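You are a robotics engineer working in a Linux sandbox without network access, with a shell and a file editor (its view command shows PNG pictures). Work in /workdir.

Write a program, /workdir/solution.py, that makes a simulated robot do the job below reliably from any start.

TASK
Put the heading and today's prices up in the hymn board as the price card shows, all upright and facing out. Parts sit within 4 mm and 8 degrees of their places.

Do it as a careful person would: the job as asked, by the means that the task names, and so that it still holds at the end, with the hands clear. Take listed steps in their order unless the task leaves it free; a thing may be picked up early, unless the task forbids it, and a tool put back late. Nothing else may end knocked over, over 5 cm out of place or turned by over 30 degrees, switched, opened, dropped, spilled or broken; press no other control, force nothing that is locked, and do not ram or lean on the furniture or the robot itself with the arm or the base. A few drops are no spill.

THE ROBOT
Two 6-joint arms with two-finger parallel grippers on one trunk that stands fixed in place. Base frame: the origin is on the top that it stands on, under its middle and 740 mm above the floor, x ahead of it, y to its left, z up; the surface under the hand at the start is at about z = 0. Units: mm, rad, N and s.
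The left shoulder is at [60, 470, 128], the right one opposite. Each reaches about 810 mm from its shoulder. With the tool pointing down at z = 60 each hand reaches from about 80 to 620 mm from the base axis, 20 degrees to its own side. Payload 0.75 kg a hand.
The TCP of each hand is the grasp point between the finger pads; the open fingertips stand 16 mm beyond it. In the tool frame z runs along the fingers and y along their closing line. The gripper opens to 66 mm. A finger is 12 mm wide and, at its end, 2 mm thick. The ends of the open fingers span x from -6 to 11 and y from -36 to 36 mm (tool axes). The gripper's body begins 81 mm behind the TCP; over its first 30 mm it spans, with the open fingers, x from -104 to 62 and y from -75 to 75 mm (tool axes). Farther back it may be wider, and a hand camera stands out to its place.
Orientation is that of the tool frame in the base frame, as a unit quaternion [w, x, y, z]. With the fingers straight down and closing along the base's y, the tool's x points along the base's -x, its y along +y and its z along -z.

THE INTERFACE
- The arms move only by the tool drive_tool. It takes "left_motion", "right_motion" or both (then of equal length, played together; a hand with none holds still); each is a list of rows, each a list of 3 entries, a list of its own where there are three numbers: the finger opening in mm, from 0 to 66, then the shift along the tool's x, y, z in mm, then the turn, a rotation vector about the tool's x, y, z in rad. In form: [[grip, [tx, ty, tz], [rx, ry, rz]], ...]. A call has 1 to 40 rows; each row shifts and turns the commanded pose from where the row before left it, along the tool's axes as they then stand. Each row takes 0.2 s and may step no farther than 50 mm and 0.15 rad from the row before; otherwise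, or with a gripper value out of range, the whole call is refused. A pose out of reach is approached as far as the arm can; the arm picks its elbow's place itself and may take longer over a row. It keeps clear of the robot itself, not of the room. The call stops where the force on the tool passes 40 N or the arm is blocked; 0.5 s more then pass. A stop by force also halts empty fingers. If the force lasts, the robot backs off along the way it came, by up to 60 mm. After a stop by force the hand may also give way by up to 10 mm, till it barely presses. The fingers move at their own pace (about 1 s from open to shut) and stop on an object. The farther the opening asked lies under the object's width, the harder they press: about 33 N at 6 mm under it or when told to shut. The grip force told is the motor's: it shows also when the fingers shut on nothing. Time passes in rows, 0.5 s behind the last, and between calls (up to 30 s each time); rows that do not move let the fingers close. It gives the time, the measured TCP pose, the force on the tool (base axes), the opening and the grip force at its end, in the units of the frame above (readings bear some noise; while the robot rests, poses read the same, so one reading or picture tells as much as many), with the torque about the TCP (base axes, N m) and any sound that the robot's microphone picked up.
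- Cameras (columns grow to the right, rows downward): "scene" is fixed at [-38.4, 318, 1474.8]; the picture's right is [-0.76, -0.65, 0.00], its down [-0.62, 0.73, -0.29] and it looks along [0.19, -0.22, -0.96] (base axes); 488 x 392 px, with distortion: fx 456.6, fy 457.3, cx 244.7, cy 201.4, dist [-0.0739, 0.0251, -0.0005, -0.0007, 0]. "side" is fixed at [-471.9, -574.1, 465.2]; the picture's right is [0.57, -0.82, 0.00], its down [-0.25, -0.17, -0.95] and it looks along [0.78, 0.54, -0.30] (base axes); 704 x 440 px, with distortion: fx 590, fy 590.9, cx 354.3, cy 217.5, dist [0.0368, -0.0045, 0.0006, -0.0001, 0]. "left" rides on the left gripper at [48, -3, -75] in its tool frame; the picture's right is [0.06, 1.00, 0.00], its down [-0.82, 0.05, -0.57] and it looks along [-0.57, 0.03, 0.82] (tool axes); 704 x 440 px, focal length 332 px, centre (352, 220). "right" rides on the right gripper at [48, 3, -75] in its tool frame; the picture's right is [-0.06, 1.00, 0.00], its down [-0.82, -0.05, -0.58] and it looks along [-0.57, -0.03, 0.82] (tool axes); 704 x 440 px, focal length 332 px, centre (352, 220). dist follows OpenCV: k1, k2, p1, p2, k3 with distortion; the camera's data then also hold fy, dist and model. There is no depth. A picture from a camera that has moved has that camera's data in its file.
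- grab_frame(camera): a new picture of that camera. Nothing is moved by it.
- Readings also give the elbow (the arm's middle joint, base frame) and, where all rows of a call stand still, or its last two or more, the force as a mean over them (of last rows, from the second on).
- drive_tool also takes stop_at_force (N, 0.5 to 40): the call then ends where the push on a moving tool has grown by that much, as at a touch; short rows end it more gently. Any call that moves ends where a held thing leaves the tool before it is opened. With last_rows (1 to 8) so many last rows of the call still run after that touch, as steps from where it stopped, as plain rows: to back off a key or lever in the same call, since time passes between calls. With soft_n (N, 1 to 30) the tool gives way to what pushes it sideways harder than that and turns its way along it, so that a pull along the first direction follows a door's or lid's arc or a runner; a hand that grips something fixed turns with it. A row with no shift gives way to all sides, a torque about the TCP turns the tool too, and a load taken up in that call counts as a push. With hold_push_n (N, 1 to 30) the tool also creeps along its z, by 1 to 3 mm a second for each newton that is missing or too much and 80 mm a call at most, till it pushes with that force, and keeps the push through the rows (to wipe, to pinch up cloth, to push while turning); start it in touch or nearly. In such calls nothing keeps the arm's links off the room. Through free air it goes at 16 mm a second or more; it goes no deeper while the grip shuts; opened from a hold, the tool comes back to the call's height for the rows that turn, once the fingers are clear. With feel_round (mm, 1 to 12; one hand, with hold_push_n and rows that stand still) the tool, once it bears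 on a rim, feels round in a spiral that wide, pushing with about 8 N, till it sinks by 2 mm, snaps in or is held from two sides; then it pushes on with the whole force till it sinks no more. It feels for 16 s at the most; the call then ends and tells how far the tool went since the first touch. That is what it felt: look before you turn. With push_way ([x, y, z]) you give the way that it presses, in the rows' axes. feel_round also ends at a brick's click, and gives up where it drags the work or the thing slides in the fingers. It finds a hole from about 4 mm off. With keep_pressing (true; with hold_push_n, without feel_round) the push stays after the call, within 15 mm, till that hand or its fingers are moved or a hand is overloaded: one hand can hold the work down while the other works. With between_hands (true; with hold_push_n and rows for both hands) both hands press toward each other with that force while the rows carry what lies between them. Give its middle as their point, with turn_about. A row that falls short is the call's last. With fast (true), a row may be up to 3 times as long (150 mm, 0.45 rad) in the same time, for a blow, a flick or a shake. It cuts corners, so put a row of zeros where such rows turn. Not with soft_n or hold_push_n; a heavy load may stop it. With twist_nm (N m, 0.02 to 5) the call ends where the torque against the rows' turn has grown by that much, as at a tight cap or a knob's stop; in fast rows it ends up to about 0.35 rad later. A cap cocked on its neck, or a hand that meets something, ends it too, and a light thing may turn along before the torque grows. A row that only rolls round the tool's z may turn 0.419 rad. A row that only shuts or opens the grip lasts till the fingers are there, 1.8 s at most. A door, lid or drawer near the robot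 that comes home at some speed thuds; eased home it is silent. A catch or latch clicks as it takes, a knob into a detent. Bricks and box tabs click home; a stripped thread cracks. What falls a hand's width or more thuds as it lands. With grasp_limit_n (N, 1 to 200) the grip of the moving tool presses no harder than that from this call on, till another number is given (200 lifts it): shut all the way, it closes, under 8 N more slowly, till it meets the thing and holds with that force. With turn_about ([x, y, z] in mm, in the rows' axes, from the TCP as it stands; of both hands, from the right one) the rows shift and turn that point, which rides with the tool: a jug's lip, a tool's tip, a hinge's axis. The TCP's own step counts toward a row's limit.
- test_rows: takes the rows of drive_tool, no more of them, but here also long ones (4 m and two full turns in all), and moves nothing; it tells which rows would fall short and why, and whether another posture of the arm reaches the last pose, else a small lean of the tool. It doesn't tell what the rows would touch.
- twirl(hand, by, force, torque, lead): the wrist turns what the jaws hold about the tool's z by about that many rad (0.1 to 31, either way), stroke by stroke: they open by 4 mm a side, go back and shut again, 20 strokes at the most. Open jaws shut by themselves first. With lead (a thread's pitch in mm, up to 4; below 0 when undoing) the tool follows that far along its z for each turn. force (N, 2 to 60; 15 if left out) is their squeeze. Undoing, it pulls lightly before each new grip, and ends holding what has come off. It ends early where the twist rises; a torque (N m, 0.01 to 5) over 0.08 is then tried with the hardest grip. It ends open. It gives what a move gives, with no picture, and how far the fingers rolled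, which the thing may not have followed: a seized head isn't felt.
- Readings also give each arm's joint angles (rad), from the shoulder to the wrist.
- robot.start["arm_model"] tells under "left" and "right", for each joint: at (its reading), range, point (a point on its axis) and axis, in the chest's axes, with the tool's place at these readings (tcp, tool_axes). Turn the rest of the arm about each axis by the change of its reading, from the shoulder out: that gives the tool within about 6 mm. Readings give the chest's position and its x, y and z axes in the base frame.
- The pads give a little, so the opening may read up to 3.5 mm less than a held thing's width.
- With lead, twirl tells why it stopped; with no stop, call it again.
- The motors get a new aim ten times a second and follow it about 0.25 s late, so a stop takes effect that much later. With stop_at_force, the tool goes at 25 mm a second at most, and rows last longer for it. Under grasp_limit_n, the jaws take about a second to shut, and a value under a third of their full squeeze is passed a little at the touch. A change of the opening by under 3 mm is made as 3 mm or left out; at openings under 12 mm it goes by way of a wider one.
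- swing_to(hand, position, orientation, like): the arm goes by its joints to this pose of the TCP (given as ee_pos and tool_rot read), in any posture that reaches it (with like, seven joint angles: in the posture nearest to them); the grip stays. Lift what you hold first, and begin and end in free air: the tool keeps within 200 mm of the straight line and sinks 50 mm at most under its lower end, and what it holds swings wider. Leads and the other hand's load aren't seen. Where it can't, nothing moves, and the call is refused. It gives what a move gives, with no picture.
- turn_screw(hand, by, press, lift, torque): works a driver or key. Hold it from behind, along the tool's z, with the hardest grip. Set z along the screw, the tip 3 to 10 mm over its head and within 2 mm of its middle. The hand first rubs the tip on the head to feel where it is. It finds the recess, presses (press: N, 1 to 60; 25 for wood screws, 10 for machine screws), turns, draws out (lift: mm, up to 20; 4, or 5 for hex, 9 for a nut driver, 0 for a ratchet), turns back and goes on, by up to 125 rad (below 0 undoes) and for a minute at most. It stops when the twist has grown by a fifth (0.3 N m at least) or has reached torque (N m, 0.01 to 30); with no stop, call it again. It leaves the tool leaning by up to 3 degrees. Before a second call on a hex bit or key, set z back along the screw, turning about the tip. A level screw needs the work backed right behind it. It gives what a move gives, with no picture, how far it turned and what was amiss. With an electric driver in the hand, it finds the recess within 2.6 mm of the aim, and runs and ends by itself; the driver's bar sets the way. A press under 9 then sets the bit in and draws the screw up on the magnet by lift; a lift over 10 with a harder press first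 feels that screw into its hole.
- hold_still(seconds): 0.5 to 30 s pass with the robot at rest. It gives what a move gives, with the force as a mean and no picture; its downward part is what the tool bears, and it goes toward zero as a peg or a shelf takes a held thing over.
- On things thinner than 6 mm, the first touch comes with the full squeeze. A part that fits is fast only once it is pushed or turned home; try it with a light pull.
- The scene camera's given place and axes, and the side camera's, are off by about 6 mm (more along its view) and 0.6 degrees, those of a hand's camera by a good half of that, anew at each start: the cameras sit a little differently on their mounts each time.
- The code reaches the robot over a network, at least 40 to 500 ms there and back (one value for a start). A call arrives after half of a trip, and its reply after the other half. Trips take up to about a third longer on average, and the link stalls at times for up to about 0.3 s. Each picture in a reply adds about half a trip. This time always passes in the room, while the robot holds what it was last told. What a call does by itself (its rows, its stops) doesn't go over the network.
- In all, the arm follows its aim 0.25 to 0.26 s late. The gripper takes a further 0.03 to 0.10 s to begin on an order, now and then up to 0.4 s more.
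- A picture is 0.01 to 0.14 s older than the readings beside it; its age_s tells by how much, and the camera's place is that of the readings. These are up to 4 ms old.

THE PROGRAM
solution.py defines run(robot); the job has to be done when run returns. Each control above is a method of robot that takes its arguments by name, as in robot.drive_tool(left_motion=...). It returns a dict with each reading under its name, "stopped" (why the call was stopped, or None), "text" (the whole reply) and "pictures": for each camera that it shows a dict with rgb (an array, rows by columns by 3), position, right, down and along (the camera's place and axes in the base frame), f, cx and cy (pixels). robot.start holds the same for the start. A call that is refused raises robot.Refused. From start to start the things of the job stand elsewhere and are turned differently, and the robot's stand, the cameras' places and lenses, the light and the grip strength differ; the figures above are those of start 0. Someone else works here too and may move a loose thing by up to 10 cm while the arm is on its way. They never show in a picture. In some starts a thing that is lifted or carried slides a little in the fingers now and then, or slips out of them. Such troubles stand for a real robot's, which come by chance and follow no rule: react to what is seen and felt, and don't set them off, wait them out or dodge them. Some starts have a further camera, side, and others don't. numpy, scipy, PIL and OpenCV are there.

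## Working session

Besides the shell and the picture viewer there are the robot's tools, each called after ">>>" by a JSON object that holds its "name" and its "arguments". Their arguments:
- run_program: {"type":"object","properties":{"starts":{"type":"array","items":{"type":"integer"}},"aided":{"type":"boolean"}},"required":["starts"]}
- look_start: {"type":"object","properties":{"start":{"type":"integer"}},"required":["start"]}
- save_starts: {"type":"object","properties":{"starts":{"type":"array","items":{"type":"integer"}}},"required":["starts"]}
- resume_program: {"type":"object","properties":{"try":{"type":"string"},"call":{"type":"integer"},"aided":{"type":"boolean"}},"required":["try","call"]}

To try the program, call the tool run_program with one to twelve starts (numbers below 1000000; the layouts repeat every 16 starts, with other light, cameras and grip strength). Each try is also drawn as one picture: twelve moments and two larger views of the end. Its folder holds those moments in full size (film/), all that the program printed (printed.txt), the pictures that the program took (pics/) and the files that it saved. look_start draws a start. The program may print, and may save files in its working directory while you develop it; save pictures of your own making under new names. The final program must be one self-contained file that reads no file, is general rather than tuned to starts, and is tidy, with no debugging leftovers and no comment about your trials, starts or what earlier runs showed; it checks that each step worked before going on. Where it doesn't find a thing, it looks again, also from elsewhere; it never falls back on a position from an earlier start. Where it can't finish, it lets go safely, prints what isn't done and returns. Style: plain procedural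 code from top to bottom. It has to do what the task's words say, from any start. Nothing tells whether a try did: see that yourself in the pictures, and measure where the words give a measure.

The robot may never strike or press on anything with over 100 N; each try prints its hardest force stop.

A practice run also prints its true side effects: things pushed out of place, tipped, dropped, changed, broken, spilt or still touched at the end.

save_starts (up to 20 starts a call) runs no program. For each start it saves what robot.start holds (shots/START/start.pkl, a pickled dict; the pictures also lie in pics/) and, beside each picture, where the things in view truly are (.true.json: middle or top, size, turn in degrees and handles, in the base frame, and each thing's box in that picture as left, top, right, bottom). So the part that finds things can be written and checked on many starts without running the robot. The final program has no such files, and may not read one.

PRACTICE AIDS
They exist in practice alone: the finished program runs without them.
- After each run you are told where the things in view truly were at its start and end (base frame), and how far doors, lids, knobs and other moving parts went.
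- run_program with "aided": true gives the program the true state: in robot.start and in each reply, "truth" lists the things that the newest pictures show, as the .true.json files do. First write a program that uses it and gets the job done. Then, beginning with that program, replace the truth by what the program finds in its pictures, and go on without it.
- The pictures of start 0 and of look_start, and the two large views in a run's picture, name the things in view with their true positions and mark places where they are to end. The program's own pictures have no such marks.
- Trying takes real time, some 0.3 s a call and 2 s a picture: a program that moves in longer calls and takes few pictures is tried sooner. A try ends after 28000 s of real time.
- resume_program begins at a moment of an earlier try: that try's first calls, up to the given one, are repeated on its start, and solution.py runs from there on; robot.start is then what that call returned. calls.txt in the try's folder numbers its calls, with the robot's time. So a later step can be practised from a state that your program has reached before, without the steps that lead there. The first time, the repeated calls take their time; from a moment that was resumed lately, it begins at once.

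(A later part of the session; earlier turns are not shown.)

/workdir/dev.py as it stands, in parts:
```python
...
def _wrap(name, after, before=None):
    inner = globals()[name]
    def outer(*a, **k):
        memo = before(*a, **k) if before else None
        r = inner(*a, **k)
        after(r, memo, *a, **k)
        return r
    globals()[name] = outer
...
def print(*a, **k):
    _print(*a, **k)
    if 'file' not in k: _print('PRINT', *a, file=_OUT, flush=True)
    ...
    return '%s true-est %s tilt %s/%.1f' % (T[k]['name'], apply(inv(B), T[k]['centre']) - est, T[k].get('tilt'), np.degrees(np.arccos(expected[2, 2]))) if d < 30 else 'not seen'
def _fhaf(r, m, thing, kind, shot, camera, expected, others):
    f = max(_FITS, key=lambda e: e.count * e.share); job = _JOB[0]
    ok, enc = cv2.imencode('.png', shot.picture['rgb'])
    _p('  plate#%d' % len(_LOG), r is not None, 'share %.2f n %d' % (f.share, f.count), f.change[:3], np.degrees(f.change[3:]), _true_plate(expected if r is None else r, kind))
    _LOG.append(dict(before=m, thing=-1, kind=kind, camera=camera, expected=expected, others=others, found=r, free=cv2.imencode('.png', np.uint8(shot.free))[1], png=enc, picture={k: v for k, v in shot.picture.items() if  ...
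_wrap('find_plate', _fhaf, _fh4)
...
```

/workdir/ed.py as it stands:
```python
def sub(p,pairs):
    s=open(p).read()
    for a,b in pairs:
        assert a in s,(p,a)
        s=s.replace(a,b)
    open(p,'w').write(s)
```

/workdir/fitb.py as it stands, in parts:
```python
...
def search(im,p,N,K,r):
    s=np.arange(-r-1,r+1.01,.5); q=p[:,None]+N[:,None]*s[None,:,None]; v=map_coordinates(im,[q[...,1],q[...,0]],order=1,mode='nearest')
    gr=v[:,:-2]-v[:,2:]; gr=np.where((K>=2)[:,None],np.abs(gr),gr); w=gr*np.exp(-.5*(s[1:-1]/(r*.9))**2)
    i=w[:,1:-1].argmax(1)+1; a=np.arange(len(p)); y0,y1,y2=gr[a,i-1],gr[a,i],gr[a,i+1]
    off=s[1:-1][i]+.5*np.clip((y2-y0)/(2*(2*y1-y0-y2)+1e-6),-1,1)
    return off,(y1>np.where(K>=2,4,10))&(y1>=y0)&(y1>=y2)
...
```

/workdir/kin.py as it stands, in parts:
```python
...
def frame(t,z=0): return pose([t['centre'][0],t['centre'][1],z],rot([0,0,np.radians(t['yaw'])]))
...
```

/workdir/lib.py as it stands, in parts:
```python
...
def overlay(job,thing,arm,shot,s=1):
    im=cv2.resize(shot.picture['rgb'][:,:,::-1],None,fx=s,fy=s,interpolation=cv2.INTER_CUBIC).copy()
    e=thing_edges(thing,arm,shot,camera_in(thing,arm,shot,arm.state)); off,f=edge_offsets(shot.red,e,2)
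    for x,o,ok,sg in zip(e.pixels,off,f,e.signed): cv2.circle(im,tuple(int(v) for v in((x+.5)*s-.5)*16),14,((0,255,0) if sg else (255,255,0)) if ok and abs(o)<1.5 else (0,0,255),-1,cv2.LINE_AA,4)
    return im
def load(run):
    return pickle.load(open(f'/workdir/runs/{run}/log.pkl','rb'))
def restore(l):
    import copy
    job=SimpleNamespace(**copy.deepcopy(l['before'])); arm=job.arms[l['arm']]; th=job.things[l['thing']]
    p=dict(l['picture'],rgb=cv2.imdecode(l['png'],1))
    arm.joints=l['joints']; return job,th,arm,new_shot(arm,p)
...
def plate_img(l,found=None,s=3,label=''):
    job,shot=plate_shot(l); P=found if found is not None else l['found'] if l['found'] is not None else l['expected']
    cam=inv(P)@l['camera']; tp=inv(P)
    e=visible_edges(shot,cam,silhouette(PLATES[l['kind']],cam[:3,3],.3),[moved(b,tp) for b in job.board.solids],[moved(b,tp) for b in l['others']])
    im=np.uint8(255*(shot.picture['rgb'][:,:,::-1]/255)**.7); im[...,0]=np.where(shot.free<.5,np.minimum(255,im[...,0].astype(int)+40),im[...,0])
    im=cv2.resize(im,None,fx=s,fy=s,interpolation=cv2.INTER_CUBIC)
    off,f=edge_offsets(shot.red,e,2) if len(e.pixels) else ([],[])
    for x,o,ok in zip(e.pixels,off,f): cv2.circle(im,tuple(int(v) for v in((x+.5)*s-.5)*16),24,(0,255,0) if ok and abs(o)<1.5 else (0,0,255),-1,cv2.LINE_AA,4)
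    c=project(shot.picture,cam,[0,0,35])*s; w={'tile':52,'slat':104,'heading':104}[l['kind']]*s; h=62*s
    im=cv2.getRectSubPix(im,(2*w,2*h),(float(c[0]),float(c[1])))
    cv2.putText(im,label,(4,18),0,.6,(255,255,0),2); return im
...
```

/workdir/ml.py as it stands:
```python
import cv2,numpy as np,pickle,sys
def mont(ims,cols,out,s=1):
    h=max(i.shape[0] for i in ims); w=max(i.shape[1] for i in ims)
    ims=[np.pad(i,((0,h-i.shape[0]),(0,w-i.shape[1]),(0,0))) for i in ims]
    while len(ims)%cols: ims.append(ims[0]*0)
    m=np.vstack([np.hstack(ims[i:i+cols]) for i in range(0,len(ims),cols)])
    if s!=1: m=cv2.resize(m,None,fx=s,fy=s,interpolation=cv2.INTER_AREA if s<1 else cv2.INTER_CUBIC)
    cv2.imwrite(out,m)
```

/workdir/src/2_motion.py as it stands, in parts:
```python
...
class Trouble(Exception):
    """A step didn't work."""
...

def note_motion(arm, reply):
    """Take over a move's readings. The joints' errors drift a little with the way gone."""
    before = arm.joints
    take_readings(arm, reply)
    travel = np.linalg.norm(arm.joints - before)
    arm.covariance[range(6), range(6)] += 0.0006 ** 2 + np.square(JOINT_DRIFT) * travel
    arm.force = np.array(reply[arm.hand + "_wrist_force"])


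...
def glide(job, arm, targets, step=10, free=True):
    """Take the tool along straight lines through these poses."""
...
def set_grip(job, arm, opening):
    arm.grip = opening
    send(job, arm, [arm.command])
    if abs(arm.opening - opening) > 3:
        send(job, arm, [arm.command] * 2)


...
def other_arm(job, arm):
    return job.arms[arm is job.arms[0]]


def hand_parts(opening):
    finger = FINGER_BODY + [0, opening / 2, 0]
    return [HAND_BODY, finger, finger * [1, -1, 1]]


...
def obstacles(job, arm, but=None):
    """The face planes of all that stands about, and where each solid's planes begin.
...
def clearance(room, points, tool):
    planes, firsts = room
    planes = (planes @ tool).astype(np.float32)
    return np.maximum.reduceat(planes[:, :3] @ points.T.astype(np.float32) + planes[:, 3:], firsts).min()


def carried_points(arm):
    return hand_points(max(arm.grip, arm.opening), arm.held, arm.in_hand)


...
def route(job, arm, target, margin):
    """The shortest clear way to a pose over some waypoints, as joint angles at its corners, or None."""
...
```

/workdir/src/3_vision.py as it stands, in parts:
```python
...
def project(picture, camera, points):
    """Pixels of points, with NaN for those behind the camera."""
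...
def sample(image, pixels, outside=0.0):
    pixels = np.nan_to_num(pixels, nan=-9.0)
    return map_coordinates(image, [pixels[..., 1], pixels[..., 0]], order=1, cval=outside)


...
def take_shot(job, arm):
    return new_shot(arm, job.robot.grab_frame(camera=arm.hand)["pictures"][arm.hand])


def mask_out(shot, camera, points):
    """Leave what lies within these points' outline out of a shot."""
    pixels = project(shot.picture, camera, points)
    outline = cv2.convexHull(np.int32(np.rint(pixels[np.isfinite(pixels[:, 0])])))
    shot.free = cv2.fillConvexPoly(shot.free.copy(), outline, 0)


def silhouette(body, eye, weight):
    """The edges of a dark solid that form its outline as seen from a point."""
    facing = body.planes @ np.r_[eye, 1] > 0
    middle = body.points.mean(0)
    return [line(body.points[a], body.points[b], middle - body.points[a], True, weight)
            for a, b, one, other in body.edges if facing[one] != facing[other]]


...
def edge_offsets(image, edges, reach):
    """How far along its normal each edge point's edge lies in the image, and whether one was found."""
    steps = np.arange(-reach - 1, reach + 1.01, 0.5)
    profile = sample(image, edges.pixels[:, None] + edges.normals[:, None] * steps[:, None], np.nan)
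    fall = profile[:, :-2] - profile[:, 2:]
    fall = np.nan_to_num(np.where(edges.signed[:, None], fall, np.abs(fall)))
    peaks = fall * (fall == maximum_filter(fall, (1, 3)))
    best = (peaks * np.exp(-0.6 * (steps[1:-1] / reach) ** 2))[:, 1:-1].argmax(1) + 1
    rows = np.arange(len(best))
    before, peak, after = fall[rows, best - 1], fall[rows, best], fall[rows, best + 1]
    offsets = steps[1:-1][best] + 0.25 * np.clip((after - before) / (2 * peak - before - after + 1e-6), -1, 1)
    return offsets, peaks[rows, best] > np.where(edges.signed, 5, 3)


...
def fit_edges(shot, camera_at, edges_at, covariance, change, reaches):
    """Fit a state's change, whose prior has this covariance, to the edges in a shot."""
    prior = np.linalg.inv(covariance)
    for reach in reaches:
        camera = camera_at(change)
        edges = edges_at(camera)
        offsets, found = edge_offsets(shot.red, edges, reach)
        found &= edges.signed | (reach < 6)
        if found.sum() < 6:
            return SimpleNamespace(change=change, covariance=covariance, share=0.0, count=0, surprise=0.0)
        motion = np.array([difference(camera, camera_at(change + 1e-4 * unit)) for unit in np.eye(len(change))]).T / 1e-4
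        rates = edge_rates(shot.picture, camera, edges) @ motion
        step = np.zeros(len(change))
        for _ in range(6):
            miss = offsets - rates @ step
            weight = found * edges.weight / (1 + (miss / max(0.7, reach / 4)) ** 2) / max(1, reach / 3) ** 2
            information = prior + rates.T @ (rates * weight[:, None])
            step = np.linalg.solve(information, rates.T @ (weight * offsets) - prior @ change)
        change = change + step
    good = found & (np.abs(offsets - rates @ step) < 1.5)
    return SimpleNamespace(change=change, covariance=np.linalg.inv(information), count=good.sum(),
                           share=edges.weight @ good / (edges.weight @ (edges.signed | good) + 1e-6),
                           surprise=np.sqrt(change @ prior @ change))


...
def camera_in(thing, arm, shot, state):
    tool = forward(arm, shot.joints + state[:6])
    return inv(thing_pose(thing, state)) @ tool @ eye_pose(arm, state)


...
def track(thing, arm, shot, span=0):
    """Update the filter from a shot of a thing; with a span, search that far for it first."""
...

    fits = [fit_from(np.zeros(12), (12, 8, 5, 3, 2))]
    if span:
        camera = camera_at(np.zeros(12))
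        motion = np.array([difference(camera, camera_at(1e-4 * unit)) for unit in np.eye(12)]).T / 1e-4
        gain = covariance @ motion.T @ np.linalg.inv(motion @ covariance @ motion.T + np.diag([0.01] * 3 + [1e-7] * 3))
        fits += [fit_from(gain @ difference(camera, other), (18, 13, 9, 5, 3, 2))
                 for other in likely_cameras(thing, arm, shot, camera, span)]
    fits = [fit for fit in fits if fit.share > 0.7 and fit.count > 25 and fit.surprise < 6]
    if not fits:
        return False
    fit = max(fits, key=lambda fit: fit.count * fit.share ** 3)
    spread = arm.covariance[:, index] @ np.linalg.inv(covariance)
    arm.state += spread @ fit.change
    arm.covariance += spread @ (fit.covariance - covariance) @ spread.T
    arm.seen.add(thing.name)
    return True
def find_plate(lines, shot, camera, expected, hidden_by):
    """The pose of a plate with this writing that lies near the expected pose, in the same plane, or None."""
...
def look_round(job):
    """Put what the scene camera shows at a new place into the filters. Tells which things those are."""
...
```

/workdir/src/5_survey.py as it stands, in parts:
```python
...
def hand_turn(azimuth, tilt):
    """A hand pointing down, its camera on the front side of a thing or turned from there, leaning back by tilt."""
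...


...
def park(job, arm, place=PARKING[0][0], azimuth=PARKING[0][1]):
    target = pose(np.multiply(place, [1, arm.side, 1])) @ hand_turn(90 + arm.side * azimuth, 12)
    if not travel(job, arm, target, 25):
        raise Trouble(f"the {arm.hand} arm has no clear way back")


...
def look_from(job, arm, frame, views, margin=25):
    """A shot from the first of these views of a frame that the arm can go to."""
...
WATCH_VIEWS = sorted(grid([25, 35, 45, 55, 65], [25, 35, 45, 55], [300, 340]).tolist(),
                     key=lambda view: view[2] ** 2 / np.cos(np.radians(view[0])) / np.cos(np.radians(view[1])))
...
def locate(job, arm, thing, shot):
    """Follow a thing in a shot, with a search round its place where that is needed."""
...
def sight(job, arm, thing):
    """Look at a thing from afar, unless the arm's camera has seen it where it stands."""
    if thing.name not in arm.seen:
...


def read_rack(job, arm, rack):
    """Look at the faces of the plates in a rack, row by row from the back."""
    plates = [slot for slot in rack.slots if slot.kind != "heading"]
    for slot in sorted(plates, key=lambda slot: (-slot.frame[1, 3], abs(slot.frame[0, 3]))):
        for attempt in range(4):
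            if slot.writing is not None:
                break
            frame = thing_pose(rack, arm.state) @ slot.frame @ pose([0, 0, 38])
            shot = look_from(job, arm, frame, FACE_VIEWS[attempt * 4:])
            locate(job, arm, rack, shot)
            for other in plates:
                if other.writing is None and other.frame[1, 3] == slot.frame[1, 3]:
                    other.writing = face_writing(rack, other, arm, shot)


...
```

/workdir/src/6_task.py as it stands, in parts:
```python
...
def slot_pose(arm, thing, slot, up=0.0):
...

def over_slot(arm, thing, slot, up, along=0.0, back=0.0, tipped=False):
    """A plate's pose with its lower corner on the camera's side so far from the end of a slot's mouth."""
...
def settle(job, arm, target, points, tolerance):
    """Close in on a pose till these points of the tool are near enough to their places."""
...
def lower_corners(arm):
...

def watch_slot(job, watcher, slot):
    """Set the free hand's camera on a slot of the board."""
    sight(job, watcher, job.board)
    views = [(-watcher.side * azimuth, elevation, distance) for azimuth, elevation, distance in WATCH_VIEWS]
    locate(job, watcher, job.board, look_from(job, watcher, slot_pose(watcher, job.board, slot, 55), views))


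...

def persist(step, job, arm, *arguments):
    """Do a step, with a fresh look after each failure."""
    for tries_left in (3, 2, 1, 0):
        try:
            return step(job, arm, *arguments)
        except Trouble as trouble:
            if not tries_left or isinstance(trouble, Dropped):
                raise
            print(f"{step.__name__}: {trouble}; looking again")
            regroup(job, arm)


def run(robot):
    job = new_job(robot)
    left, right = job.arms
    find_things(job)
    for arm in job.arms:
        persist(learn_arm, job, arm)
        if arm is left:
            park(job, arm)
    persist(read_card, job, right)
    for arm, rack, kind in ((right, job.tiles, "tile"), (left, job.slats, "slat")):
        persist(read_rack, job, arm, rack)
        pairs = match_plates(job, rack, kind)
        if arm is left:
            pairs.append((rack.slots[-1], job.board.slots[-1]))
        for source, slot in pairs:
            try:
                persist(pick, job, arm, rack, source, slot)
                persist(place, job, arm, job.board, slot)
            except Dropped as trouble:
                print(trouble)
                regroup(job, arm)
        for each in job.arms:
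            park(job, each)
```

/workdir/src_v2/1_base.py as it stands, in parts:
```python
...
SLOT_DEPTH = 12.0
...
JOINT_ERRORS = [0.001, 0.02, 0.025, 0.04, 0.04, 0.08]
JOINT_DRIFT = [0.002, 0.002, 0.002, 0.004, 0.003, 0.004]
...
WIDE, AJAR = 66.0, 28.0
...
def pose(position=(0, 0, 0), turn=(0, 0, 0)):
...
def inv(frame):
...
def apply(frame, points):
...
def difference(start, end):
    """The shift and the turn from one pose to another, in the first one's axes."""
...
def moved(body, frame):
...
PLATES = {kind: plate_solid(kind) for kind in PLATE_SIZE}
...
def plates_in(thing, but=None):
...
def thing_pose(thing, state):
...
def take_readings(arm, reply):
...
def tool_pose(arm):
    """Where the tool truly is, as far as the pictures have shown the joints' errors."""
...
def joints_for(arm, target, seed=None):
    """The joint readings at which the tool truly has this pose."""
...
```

View /workdir/v/m.png

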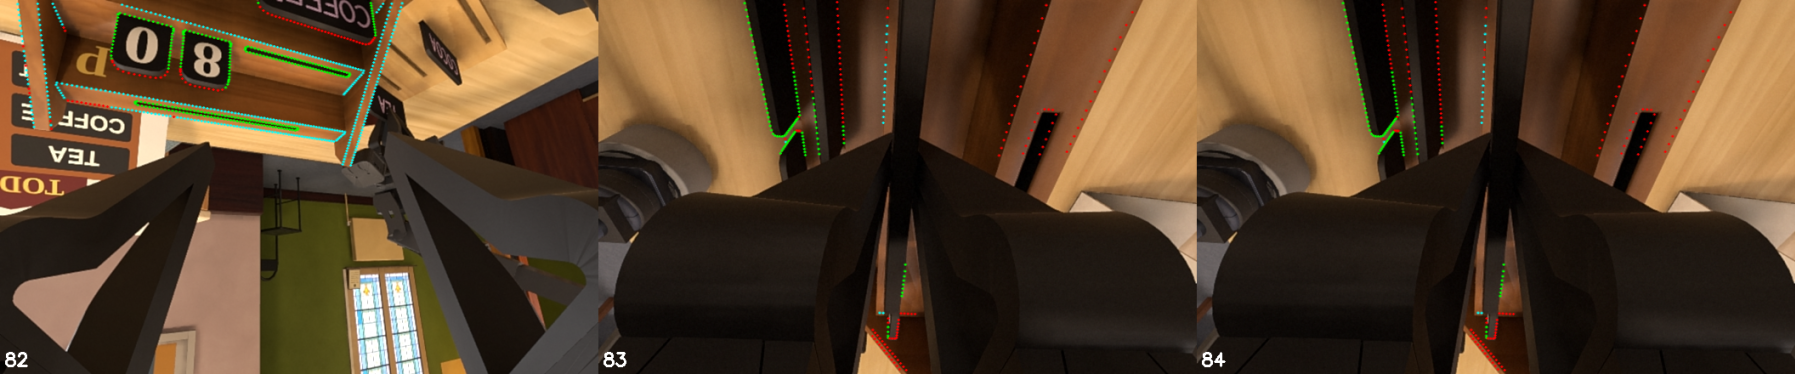

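```bash
cd /workdir && cat > t_x.py <<'E'
from lib import *
import lib
L=load('012_start3'); job,th,arm,shot=restore(L[83])
FITS=[]; _fe=fit_edges
def fe(*a):
    r=_fe(*a); FITS.append(r); return r
lib.fit_edges=fe
print(track(th,arm,shot)); f=FITS[-1]; print(f.share,f.change)
st=arm.state.copy(); arm.state[np.r_[:9,th.index]]+=f.change
sh=SimpleNamespace(**vars(shot)); sh.picture=dict(shot.picture,rgb=np.uint8(255*(shot.picture['rgb']/255)**.6))
a=overlay(job,th,arm,sh,2)[:500]; arm.state=st
b=cv2.resize(cv2.cvtColor(np.uint8(np.clip(shot.red*2,0,255)),cv2.COLOR_GRAY2BGR),None,fx=2,fy=2)[:500]
cv2.imwrite('v/m.png',np.vstack([a,b]))
target=pose([15,235,290])@hand_turn(170,12)
room,pts=obstacles(job,arm),carried_points(arm)
print(joints_for(arm,target),clearance(room,pts,target),clearance(room,pts,tool_pose(arm)))
planes,firsts=room
for T in (target,tool_pose(arm)): print(np.maximum.reduceat((planes@T)[:,:3]@pts.T+(planes@T)[:,3:],firsts).min(1).round())
print(tool_pose(job.arms[1])[:3,3])
for m in (25,14,8): print(m,route(job,arm,target,m) is not None)
E
python t_x.py
```

```text
False
0.6994047567008579 [ 0.    0.    0.    0.    0.    0.   -0.   -0.    0.   -0.01 -0.01 -0.  ]
(array([ 1.77, -0.52,  1.86, -0.06,  1.59,  0.05]), True) 33.45417 13.567432
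[229. 177. 118. 209. 541. 126. 571.  33. 207. 165. 198. 196. 215. 251. 170. 214. 242. 175. 192. 209. 217. 237. 213. 194. 309. 380. 502. 561. 561. 519.]
[161. 177. 192. 191. 424. 215. 454.  33. 139.  87.  35.  33.  14. 114.  88.  89. 113.  38.  41.  79.  16.  68. 145. 148. 128. 227. 315. 373. 373. 276.]
[123.68  69.57 314.9 ]
25 False
14 True
8 True
```

View /workdir/v/m.png

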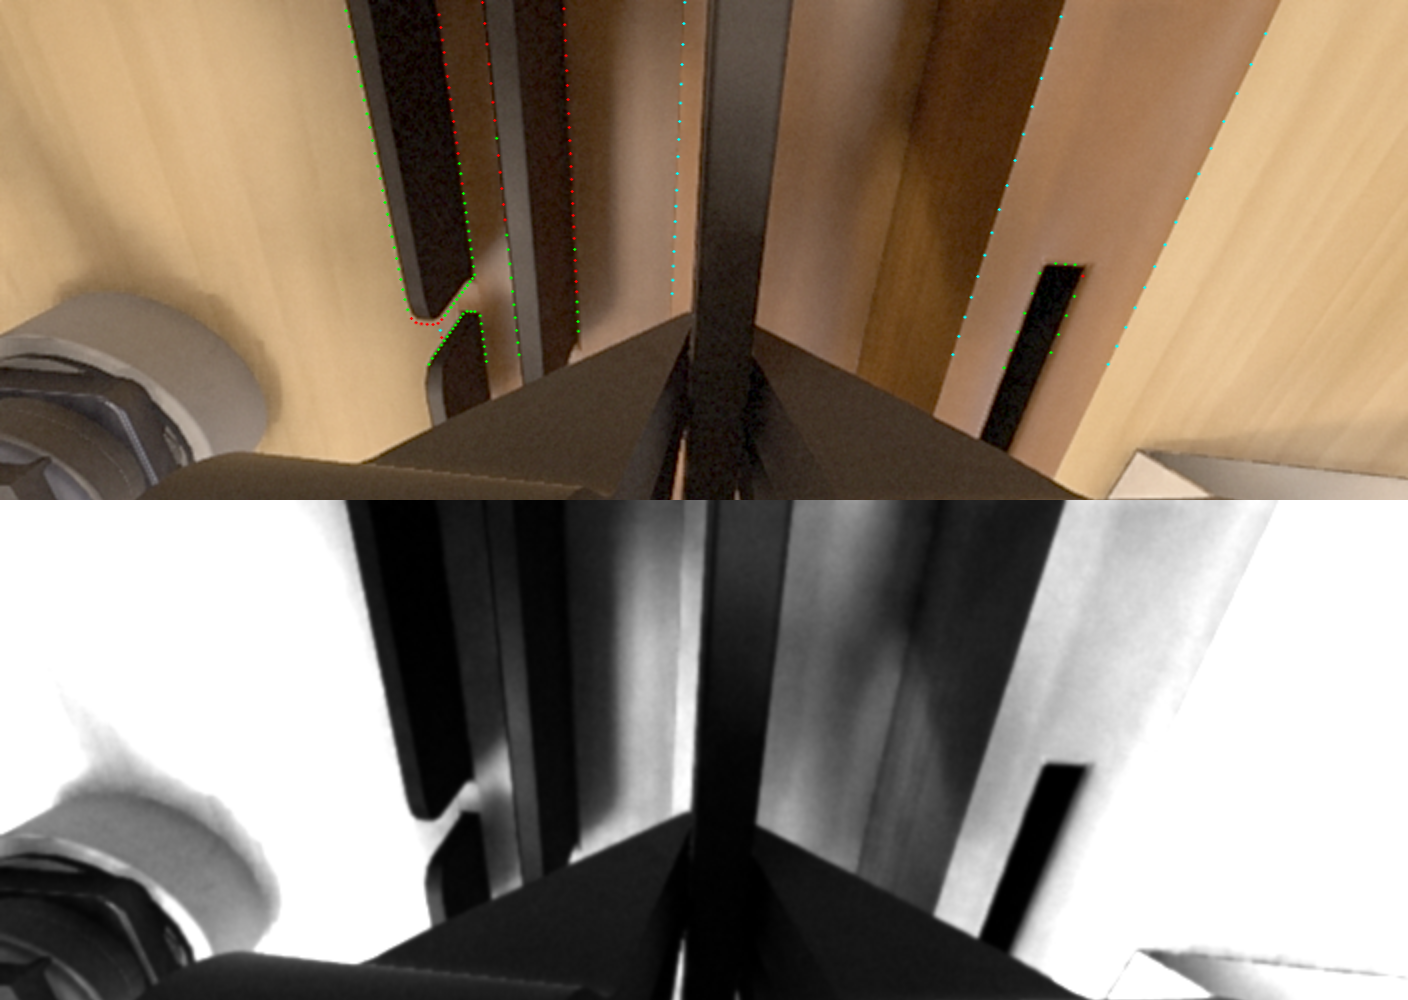

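```bash
cd /workdir && cat > e3.py <<'E'
from ed import sub
sub('src/2_motion.py',[
('''def note_motion(arm, reply):
    """Take over a move's readings. The joints' errors drift a little with the way gone."""
    before = arm.joints
    take_readings(arm, reply)
    travel = np.linalg.norm(arm.joints - before)
    arm.covariance[range(6), range(6)] += 0.0006 ** 2 + np.square(JOINT_DRIFT) * travel
    arm.force = np.array(reply[arm.hand + "_wrist_force"])
''','''def note_motion(job, reply):
    """Take over a move's readings, also of the resting arm, which creeps. The joints' errors drift with the way gone."""
    for arm in job.arms:
        before = arm.joints
        take_readings(arm, reply)
        way = np.linalg.norm(arm.joints - before)
        arm.covariance[range(6), range(6)] += min(0.0006, way) ** 2 + np.square(JOINT_DRIFT) * way
        arm.force = np.array(reply[arm.hand + "_wrist_force"])
'''),
('note_motion(arm, reply)','note_motion(job, reply)'),
])
sub('src/3_vision.py',[
('''def mask_out(shot, camera, points):
    """Leave what lies within these points' outline out of a shot."""
    pixels = project(shot.picture, camera, points)
    outline = cv2.convexHull(np.int32(np.rint(pixels[np.isfinite(pixels[:, 0])])))
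    shot.free = cv2.fillConvexPoly(shot.free.copy(), outline, 0)
''','''def masked(shot, camera, points):
    """The shot without what lies within these points' outline."""
    pixels = project(shot.picture, camera, points)
    outline = cv2.convexHull(np.int32(np.rint(pixels[np.isfinite(pixels[:, 0])])))
    return SimpleNamespace(**{**vars(shot), "free": cv2.fillConvexPoly(shot.free.copy(), outline, 0)})
'''),
('''    return offsets, peaks[rows, best] > np.where(edges.signed, 5, 3)
''','''    least = np.where(edges.signed, np.clip(0.15 * np.nan_to_num(profile).max(1), 2, 5), 3)
    return offsets, peaks[rows, best] > least
'''),
('''    return SimpleNamespace(change=change, covariance=np.linalg.inv(information), count=good.sum(),
                           share=edges.weight @ good / (edges.weight @ (edges.signed | good) + 1e-6),
''','''    lit = np.clip(sample(shot.red, edges.pixels - 2.5 * edges.normals) / 50, 0.4, 1)
    return SimpleNamespace(change=change, covariance=np.linalg.inv(information), count=good.sum(),
                           share=edges.weight @ good / (edges.weight @ np.maximum(edges.signed * lit, good) + 1e-6),
'''),
('fit.surprise < 6]','fit.surprise < 6 + fit.count / 200]'),
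])
sub('src/5_survey.py',[
('    if not travel(job, arm, target, 25):','    if not any(travel(job, arm, target, margin) for margin in (25, 14, 7)):'),
('''    plates = [slot for slot in rack.slots if slot.kind != "heading"]
    for slot in sorted(plates, key''','''    for slot in sorted(rack.slots, key'''),
('for other in plates:','for other in rack.slots:'),
])
s=open('src/6_task.py').read()
a=s.index('def watch_slot'); b=s.index('def persist')
s=s[:a]+'''def tool_in_board(job, arm):
    return inv(thing_pose(job.board, arm.state)) @ tool_pose(arm)


def watch_slot(job, watcher, slot):
    """Set the free hand's camera on a slot of the board."""
    sight(job, watcher, job.board)
    views = [(-watcher.side * azimuth, elevation, distance) for azimuth, elevation, distance in WATCH_VIEWS]
    locate(job, watcher, job.board, look_from(job, watcher, slot_pose(watcher, job.board, slot, 55), views))


def watch_plate(job, arm, slot, expected):
    """Where the other hand's camera sees the plate for a slot, in the board's frame."""
    watcher = other_arm(job, arm)
    shot = take_shot(job, watcher)
    camera = camera_in(job.board, watcher, shot, watcher.state)
    for part in hand_parts(arm.opening):
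        shot = masked(shot, camera, apply(tool_in_board(job, arm), part))
    track(job.board, watcher, masked(shot, camera, apply(expected, PLATES[slot.kind].points)))
    plate = find_plate(slot.face.lines, shot, camera_in(job.board, watcher, shot, watcher.state), expected,
                       job.board.solids + plates_in(job.board, slot))
    if plate is None:
        raise Trouble("the other hand's camera doesn't show it")
    return plate


def watch_held(job, arm, slot):
    """Find where the held plate is, and so how it lies in the fingers."""
    plate = watch_plate(job, arm, slot, tool_in_board(job, arm) @ arm.in_hand)
    arm.in_hand = inv(tool_in_board(job, arm)) @ plate
    return plate


def is_seated(slot, plate):
    off = difference(slot.frame, plate)
    return abs(off[0]) < 3.5 and abs(off[2]) < 3 and abs(off[4]) < np.radians(3.5)


def insert(job, arm, slot, back):
    """Dip a corner of the held plate into a slot, draw it to the slot's end, right it and press it home."""
    def over(*where):
        return over_slot(arm, job.board, slot, *where) @ inv(arm.in_hand)

    if not travel(job, arm, over(32, 0, -8)):
        raise Trouble("there is no way to its slot")
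    locate(job, arm, job.board, take_shot(job, arm))
    watch_held(job, arm, slot)
    glide(job, arm, [over(12, -5, back, True)])
    locate(job, arm, job.board, take_shot(job, arm))
    settle(job, arm, over(4, -5, back, True), lower_corners(arm), 0.8)
    glide(job, arm, [over(-7, -5, back, True)], 2, False)
    note('corner', job, arm, slot)
    glide(job, arm, [over(-7, 2, back, True)], 2, False)
    note('end', job, arm, slot)
    glide(job, arm, [over(-8, 2, back)], 2, False)
    note('upright', job, arm, slot)
    glide(job, arm, [over(-SLOT_DEPTH - 3, 0, back)], 2, False)
    note('down', job, arm, slot)
    glide(job, arm, [over(-SLOT_DEPTH, 0, back)], 3, False)
    if is_seated(slot, watch_held(job, arm, slot)):
        return True
    glide(job, arm, [pose([0, 0, 25]) @ tool_pose(arm)], 3, False)
    return False


def note(*a):
    pass


def let_go(job, arm):
    arm.held = None
    set_grip(job, arm, AJAR)
    glide(job, arm, [pose([0, 0, 45]) @ tool_pose(arm)])
    set_grip(job, arm, WIDE)


def place(job, arm, slot):
    """Stand the held plate in a slot of the board."""
    look_round(job)
    sight(job, arm, job.board)
    watch_slot(job, other_arm(job, arm), slot)
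    if not any(insert(job, arm, slot, back) for back in (0, 0, 1.2, -1.2)):
        raise Trouble("it doesn't go into its slot")
    slot.filled = True
    let_go(job, arm)
    print("seated", is_seated(slot, watch_plate(job, arm, slot, slot.frame)), file=_OUT)


def regroup(job, arm):
    """Draw back and look at everything afresh."""
    look_round(job)
    for each in (other_arm(job, arm), arm):
        park(job, each)
        if not each.held:
            set_grip(job, each, WIDE)
        each.seen.clear()
        each.covariance += np.diag(np.r_[np.multiply(JOINT_ERRORS, 0.3), np.zeros(3), np.tile([12, 12, 0.04], 4)] ** 2)
    look_round(job)


'''+s[b:]
s=s.replace('persist(place, job, arm, job.board, slot)','persist(place, job, arm, slot)').replace('''            try:
                persist(pick''','''            slot.face = source.writing
            try:
                persist(pick''')
open('src/6_task.py','w').write(s)
sub('dev.py',[
('def _fhaf(r, m, thing, kind, shot, camera, expected, others):','''_KIND = [None]
_wrap('watch_plate', lambda *a: 0, lambda job, arm, slot, e: _KIND.__setitem__(0, slot.kind))
def _fhaf(r, m, lines, shot, camera, expected, others):
    kind = _KIND[0]'''),
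('e.count * e.share);','e.count * e.share ** 2);'),
('kind=kind, camera','kind=kind, lines=lines, camera'),
("f.change[:3], np.degrees(f.change[3:]), _true_plate","f.change[[0, 2]], '%.1f' % np.degrees(f.change[4]), _true_plate"),
])
sub('lib.py',[("silhouette(PLATES[l['kind']],cam[:3,3],.3),[moved(b,tp) for b in job.board.solids],[moved(b,tp) for b in l['others']])","l['lines'],[moved(b,tp) for b in l['others']],[])")])
E
python e3.py && sh mk.sh && cat > rep.py <<'E'
import sys,re,glob,numpy as np
def num(s): return np.array([float(x) for x in re.findall(r'-?\d+\.?\d*',s)])
for d in sorted(glob.glob('runs/%s*'%sys.argv[1])):
    print('##',d); line=''
    for l in open(d+'/dev.txt'):
        l=l.strip()
        if l.startswith('== PLATE'):
            if line: print(line)
            m=re.match(r'== PLATE (\w+) \[(.*?)\] -> \[(.*?)\] tilt (\d+) call (\d+)',l); line='%s t%s c%s:'%(m[1][:4],m[4],m[5])
        elif l.startswith('plate#'):
            m=re.match(r'plate#(\d+) (\w+) share (\S+) n (\d+) \[(.*?)\] (\S+) (.*)',l)
            e=re.search(r'true-est \[(.*?)\]',l); e=num(e[1]) if e else np.zeros(3)
            c=num(m[5]); line+=' #%s%s(%.0f,%.0f,%.0f°|e%.0f,%.0f)'%(m[1],'' if m[2]=='True' and float(m[3])>.9 else m[2][0]+m[3],c[0],c[1],float(m[6]),e[0],e[2])
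        elif l.startswith('NOTE'):
            w=l.split()[1]; v=num(l)
            if w=='corner': line+=' C[v%.1f z%.0f]'%(v[1],v[2])
            if w=='down': line+=' D[v%.1f z%.0f/%.0f F%.0f]'%(v[1],v[2],v[5],v[8])
        elif l.startswith('seated'):
            if 'False' in l: line+=' NOT SEATED'
        elif l.startswith(('PRINT','MOVED','!!','Traceback','cpu','calib left False','calib right False')) or (l.startswith('track') and ' False ' in l) or (l.startswith('scene') and 'None' not in l and num(l)[-1]>10):
            if line: print(line); line=''
            print('   ',l[:130])
    if line: print(line)
E
```

```text
(no output)
```

>>> {"name": "run_program", "arguments": {"starts": [5,3,11,12,13,14], "aided": true}}

```text
start 5: the program ran to its end; ended at 678 s after 367 calls; force stops 0; side effects: none; picture: runs/013_start5/film.png
truly, at the start (base frame, mm): hymn board middle [243.0, 95.0, 111.0], turned -99.0 degrees; heading board middle [407.0, 433.0, 50.0], turned -83.0 degrees; tea slat middle [357.0, 427.0, 38.0], turned -83.0 degrees; number eight tile middle [318.0, -141.0, 38.0], turned -64.0 degrees; number zero tile middle [291.0, -222.0, 38.0], turned -64.0 degrees; coffee slat middle [208.0, 407.0, 38.0], turned -83.0 degrees; number nine tile middle [264.0, -302.0, 38.0], turned -64.0 degrees; number five tile middle [345.0, -195.0, 38.0], turned -64.0 degrees; doughnut slat middle [308.0, 420.0, 38.0], turned -83.0 degrees; number six tile middle [265.0, -168.0, 38.0], turned -64.0 degrees; number five tile middle [211.0, -194.0, 38.0], turned -64.0 degrees; number three tile middle [237.0, -248.0, 38.0], turned -64.0 degrees; number rack middle [291.0, -222.0, 9.0], turned -64.0 degrees; number two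 tile middle [371.0, -249.0, 38.0], turned -64.0 degrees; number seven tile middle [318.0, -276.0, 38.0], turned -64.0 degrees; cocoa slat middle [258.0, 414.0, 38.0], turned -83.0 degrees
truly, at the end (base frame, mm): hymn board middle [243.0, 95.0, 111.0], turned -99.0 degrees; heading board middle [317.0, 83.0, 212.0], turned -99.0 degrees; tea slat middle [279.0, 162.0, 148.0], turned -99.0 degrees; number eight tile middle [264.0, 66.0, 148.0], turned -99.0 degrees; number zero tile middle [255.0, 15.0, 148.0], turned -99.0 degrees; coffee slat middle [230.0, 170.0, 96.0], turned -99.0 degrees; number nine tile middle [214.0, 74.0, 96.0], turned -100.0 degrees; number five tile middle [206.0, 23.0, 96.0], turned -99.0 degrees; doughnut slat middle [181.0, 179.0, 44.0], turned -100.0 degrees; number six tile middle [165.0, 83.0, 44.0], turned -99.0 degrees; number five tile middle [157.0, 31.0, 44.0], turned -99.0 degrees; number three tile middle [236.0, -250.0, 38.0], turned -63.0 degrees; cocoa slat middle [257.0, 414.0, 38.0], turned -83.0 degrees; number rack middle [290.0, -223.0, 9.0], turned -63.0 degrees; number seven tile middle [317.0, -277.0, 38.0], turned -63.0 degrees; number two tile middle [370.0, -250.0, 38.0], turned -63.0 degrees

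start 3: the program ran to its end; ended at 654 s after 400 calls; force stops 0; side effects: none; picture: runs/013_start3/film.png
truly, at the start (base frame, mm): hymn board middle [338.0, 60.0, 111.0], turned -88.0 degrees; heading board middle [403.0, 341.0, 50.0], turned -107.0 degrees; tea slat middle [355.0, 355.0, 38.0], turned -107.0 degrees; number eight tile middle [329.0, -175.0, 38.0], turned -68.0 degrees; number zero tile middle [295.0, -252.0, 38.0], turned -68.0 degrees; coffee slat middle [212.0, 399.0, 38.0], turned -107.0 degrees; number nine tile middle [261.0, -330.0, 38.0], turned -68.0 degrees; number five tile middle [351.0, -230.0, 38.0], turned -68.0 degrees; doughnut slat middle [307.0, 370.0, 38.0], turned -107.0 degrees; number six tile middle [273.0, -197.0, 38.0], turned -68.0 degrees; number five tile middle [217.0, -219.0, 38.0], turned -68.0 degrees; number three tile middle [239.0, -274.0, 38.0], turned -68.0 degrees; number rack middle [295.0, -252.0, 9.0], turned -68.0 degrees; number two tile middle [373.0, -286.0, 38.0], turned -68.0 degrees; number seven tile middle [317.0, -308.0, 38.0], turned -68.0 degrees; cocoa slat middle [259.0, 385.0, 38.0], turned -107.0 degrees
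truly, at the end (base frame, mm): hymn board middle [338.0, 60.0, 111.0], turned -88.0 degrees; heading board middle [413.0, 63.0, 212.0], turned -88.0 degrees; tea slat middle [360.0, 132.0, 148.0], turned -88.0 degrees; number eight tile middle [363.0, 35.0, 148.0], turned -88.0 degrees; number zero tile middle [366.0, -17.0, 148.0], turned -88.0 degrees; coffee slat middle [310.0, 131.0, 96.0], turned -88.0 degrees; number nine tile middle [314.0, 33.0, 96.0], turned -88.0 degrees; number five tile middle [266.0, -20.0, 44.0], turned -88.0 degrees; doughnut slat middle [260.0, 129.0, 44.0], turned -88.0 degrees; number six tile middle [264.0, 32.0, 44.0], turned -89.0 degrees; number five tile middle [315.0, -19.0, 96.0], turned -88.0 degrees; number three tile middle [240.0, -274.0, 38.0], turned -68.0 degrees; cocoa slat middle [259.0, 385.0, 38.0], turned -107.0 degrees; number rack middle [295.0, -252.0, 9.0], turned -68.0 degrees; number seven tile middle [317.0, -308.0, 38.0], turned -68.0 degrees; slat rack middle [307.0, 370.0, 9.0], turned -107.0 degrees

start 11: the program ran to its end; ended at 780 s after 385 calls; force stops 0; side effects: none; picture: runs/013_start11/film.png
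truly, at the start (base frame, mm): hymn board middle [330.0, 52.0, 111.0], turned -81.0 degrees; heading board middle [411.0, 352.0, 50.0], turned -103.0 degrees; tea slat middle [362.0, 363.0, 38.0], turned -103.0 degrees; number eight tile middle [241.0, -188.0, 38.0], turned -80.0 degrees; number zero tile middle [192.0, -257.0, 38.0], turned -80.0 degrees; coffee slat middle [216.0, 397.0, 38.0], turned -103.0 degrees; number nine tile middle [143.0, -326.0, 38.0], turned -80.0 degrees; number five tile middle [251.0, -247.0, 38.0], turned -80.0 degrees; doughnut slat middle [313.0, 374.0, 38.0], turned -103.0 degrees; number six tile middle [182.0, -198.0, 38.0], turned -80.0 degrees; number five tile middle [123.0, -208.0, 38.0], turned -80.0 degrees; number two tile middle [261.0, -306.0, 38.0], turned -80.0 degrees; number seven tile middle [202.0, -316.0, 38.0], turned -80.0 degrees; number rack middle [192.0, -257.0, 9.0], turned -80.0 degrees; number three tile middle [133.0, -267.0, 38.0], turned -80.0 degrees; cocoa slat middle [264.0, 386.0, 38.0], turned -103.0 degrees
truly, at the end (base frame, mm): hymn board middle [330.0, 52.0, 111.0], turned -81.0 degrees; heading board middle [404.0, 64.0, 212.0], turned -82.0 degrees; tea slat middle [344.0, 126.0, 148.0], turned -82.0 degrees; number eight tile middle [358.0, 31.0, 148.0], turned -82.0 degrees; number zero tile middle [366.0, -21.0, 148.0], turned -81.0 degrees; coffee slat middle [294.0, 119.0, 96.0], turned -81.0 degrees; number nine tile middle [308.0, 23.0, 96.0], turned -81.0 degrees; number five tile middle [317.0, -28.0, 96.0], turned -81.0 degrees; doughnut slat middle [245.0, 112.0, 44.0], turned -82.0 degrees; number six tile middle [259.0, 15.0, 44.0], turned -81.0 degrees; number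 five tile middle [267.0, -36.0, 44.0], turned -82.0 degrees; number three tile middle [133.0, -267.0, 38.0], turned -81.0 degrees; number seven tile middle [202.0, -317.0, 38.0], turned -81.0 degrees; number rack middle [192.0, -258.0, 9.0], turned -81.0 degrees; number two tile middle [261.0, -307.0, 38.0], turned -81.0 degrees; cocoa slat middle [264.0, 386.0, 38.0], turned -103.0 degrees
pick: there is no way to it; looking again

start 12: the program ran to its end; ended at 668 s after 360 calls; force stops 0; side effects: none; picture: runs/013_start12/film.png
truly, at the start (base frame, mm): hymn board middle [282.0, -44.0, 111.0], turned -84.0 degrees; heading board middle [435.0, 251.0, 50.0], turned -110.0 degrees; tea slat middle [389.0, 268.0, 38.0], turned -110.0 degrees; number eight tile middle [358.0, -295.0, 38.0], turned -73.0 degrees; number zero tile middle [318.0, -370.0, 38.0], turned -73.0 degrees; coffee slat middle [248.0, 320.0, 38.0], turned -110.0 degrees; number nine tile middle [279.0, -445.0, 38.0], turned -73.0 degrees; number five tile middle [376.0, -352.0, 38.0], turned -73.0 degrees; doughnut slat middle [342.0, 286.0, 38.0], turned -110.0 degrees; number six tile middle [301.0, -312.0, 38.0], turned -73.0 degrees; number five tile middle [243.0, -330.0, 38.0], turned -73.0 degrees; number three tile middle [261.0, -387.0, 38.0], turned -73.0 degrees; number two tile middle [393.0, -410.0, 38.0], turned -73.0 degrees; number rack middle [318.0, -370.0, 9.0], turned -73.0 degrees; number seven tile middle [336.0, -427.0, 38.0], turned -73.0 degrees; cocoa slat middle [295.0, 303.0, 38.0], turned -110.0 degrees
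truly, at the end (base frame, mm): hymn board middle [282.0, -44.0, 111.0], turned -84.0 degrees; heading board middle [356.0, -36.0, 212.0], turned -84.0 degrees; tea slat middle [299.0, 29.0, 148.0], turned -84.0 degrees; number eight tile middle [310.0, -67.0, 148.0], turned -84.0 degrees; number zero tile middle [316.0, -118.0, 148.0], turned -83.0 degrees; coffee slat middle [249.0, 25.0, 96.0], turned -84.0 degrees; number nine tile middle [261.0, -73.0, 96.0], turned -84.0 degrees; number five tile middle [266.0, -123.0, 96.0], turned -84.0 degrees; doughnut slat middle [200.0, 18.0, 44.0], turned -84.0 degrees; number six tile middle [210.0, -78.0, 44.0], turned -84.0 degrees; number five tile middle [216.0, -129.0, 44.0], turned -83.0 degrees; number three tile middle [261.0, -388.0, 38.0], turned -73.0 degrees; cocoa slat middle [295.0, 303.0, 38.0], turned -110.0 degrees; number rack middle [319.0, -370.0, 9.0], turned -73.0 degrees; slat rack middle [342.0, 286.0, 9.0], turned -110.0 degrees

start 13: the program ran to its end; ended at 748 s after 393 calls; force stops 0; side effects: none; picture: runs/013_start13/film.png
truly, at the start (base frame, mm): hymn board middle [282.0, 50.0, 111.0], turned -95.0 degrees; heading board middle [433.0, 333.0, 50.0], turned -98.0 degrees; tea slat middle [384.0, 340.0, 38.0], turned -98.0 degrees; number eight tile middle [383.0, -210.0, 38.0], turned -83.0 degrees; number zero tile middle [331.0, -278.0, 38.0], turned -83.0 degrees; coffee slat middle [235.0, 361.0, 38.0], turned -98.0 degrees; number nine tile middle [279.0, -345.0, 38.0], turned -83.0 degrees; number five tile middle [390.0, -270.0, 38.0], turned -83.0 degrees; doughnut slat middle [334.0, 347.0, 38.0], turned -98.0 degrees; number six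 tile middle [323.0, -218.0, 38.0], turned -83.0 degrees; number five tile middle [264.0, -226.0, 38.0], turned -83.0 degrees; number three tile middle [271.0, -285.0, 38.0], turned -83.0 degrees; number rack middle [331.0, -278.0, 9.0], turned -83.0 degrees; number seven tile middle [339.0, -337.0, 38.0], turned -83.0 degrees; cocoa slat middle [285.0, 354.0, 38.0], turned -98.0 degrees; number two tile middle [398.0, -329.0, 38.0], turned -83.0 degrees
truly, at the end (base frame, mm): hymn board middle [282.0, 50.0, 111.0], turned -95.0 degrees; heading board middle [356.0, 44.0, 212.0], turned -95.0 degrees; tea slat middle [313.0, 120.0, 148.0], turned -95.0 degrees; number eight tile middle [304.0, 23.0, 148.0], turned -95.0 degrees; number zero tile middle [300.0, -29.0, 148.0], turned -95.0 degrees; coffee slat middle [263.0, 125.0, 96.0], turned -95.0 degrees; number nine tile middle [255.0, 27.0, 96.0], turned -95.0 degrees; number five tile middle [250.0, -24.0, 96.0], turned -95.0 degrees; doughnut slat middle [214.0, 128.0, 44.0], turned -95.0 degrees; number six tile middle [205.0, 32.0, 44.0], turned -95.0 degrees; number five tile middle [200.0, -20.0, 44.0], turned -95.0 degrees; number three tile middle [270.0, -287.0, 38.0], turned -82.0 degrees; cocoa slat middle [284.0, 354.0, 38.0], turned -98.0 degrees; number seven tile middle [339.0, -337.0, 38.0], turned -82.0 degrees; number rack middle [330.0, -278.0, 9.0], turned -82.0 degrees; slat rack middle [334.0, 347.0, 9.0], turned -98.0 degrees

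start 14: the program ran to its end; ended at 780 s after 418 calls; force stops 0; side effects: none; picture: runs/013_start14/film.png
truly, at the start (base frame, mm): hymn board middle [249.0, -3.0, 111.0], turned -92.0 degrees; heading board middle [373.0, 338.0, 50.0], turned -72.0 degrees; tea slat middle [325.0, 323.0, 38.0], turned -72.0 degrees; number eight tile middle [261.0, -229.0, 38.0], turned -56.0 degrees; number zero tile middle [244.0, -312.0, 38.0], turned -56.0 degrees; coffee slat middle [182.0, 277.0, 38.0], turned -72.0 degrees; number nine tile middle [228.0, -395.0, 38.0], turned -56.0 degrees; number five tile middle [294.0, -279.0, 38.0], turned -56.0 degrees; doughnut slat middle [278.0, 308.0, 38.0], turned -72.0 degrees; number six tile middle [211.0, -262.0, 38.0], turned -56.0 degrees; number five tile middle [161.0, -296.0, 38.0], turned -56.0 degrees; number two tile middle [328.0, -329.0, 38.0], turned -56.0 degrees; number seven tile middle [278.0, -362.0, 38.0], turned -56.0 degrees; number rack middle [244.0, -312.0, 9.0], turned -56.0 degrees; number three tile middle [195.0, -345.0, 38.0], turned -56.0 degrees; price card middle [592.0, -336.0, 133.0], turned -89.0 degrees
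truly, at the end (base frame, mm): hymn board middle [249.0, -3.0, 111.0], turned -92.0 degrees; heading board middle [324.0, -4.0, 212.0], turned -92.0 degrees; tea slat middle [275.0, 68.0, 148.0], turned -92.0 degrees; number eight tile middle [273.0, -29.0, 148.0], turned -92.0 degrees; number zero tile middle [272.0, -80.0, 148.0], turned -91.0 degrees; coffee slat middle [226.0, 70.0, 96.0], turned -92.0 degrees; number nine tile middle [223.0, -28.0, 96.0], turned -92.0 degrees; number five tile middle [172.0, -78.0, 44.0], turned -92.0 degrees; doughnut slat middle [176.0, 71.0, 44.0], turned -91.0 degrees; number six tile middle [174.0, -25.0, 44.0], turned -92.0 degrees; number five tile middle [222.0, -80.0, 96.0], turned -92.0 degrees; number three tile middle [194.0, -344.0, 38.0], turned -58.0 degrees; cocoa slat middle [229.0, 292.0, 38.0], turned -72.0 degrees; number rack middle [245.0, -312.0, 9.0], turned -58.0 degrees; number seven tile middle [277.0, -362.0, 38.0], turned -58.0 degrees; slat rack middle [277.0, 308.0, 9.0], turned -72.0 degrees
place: the other hand's camera doesn't show it; looking again
```

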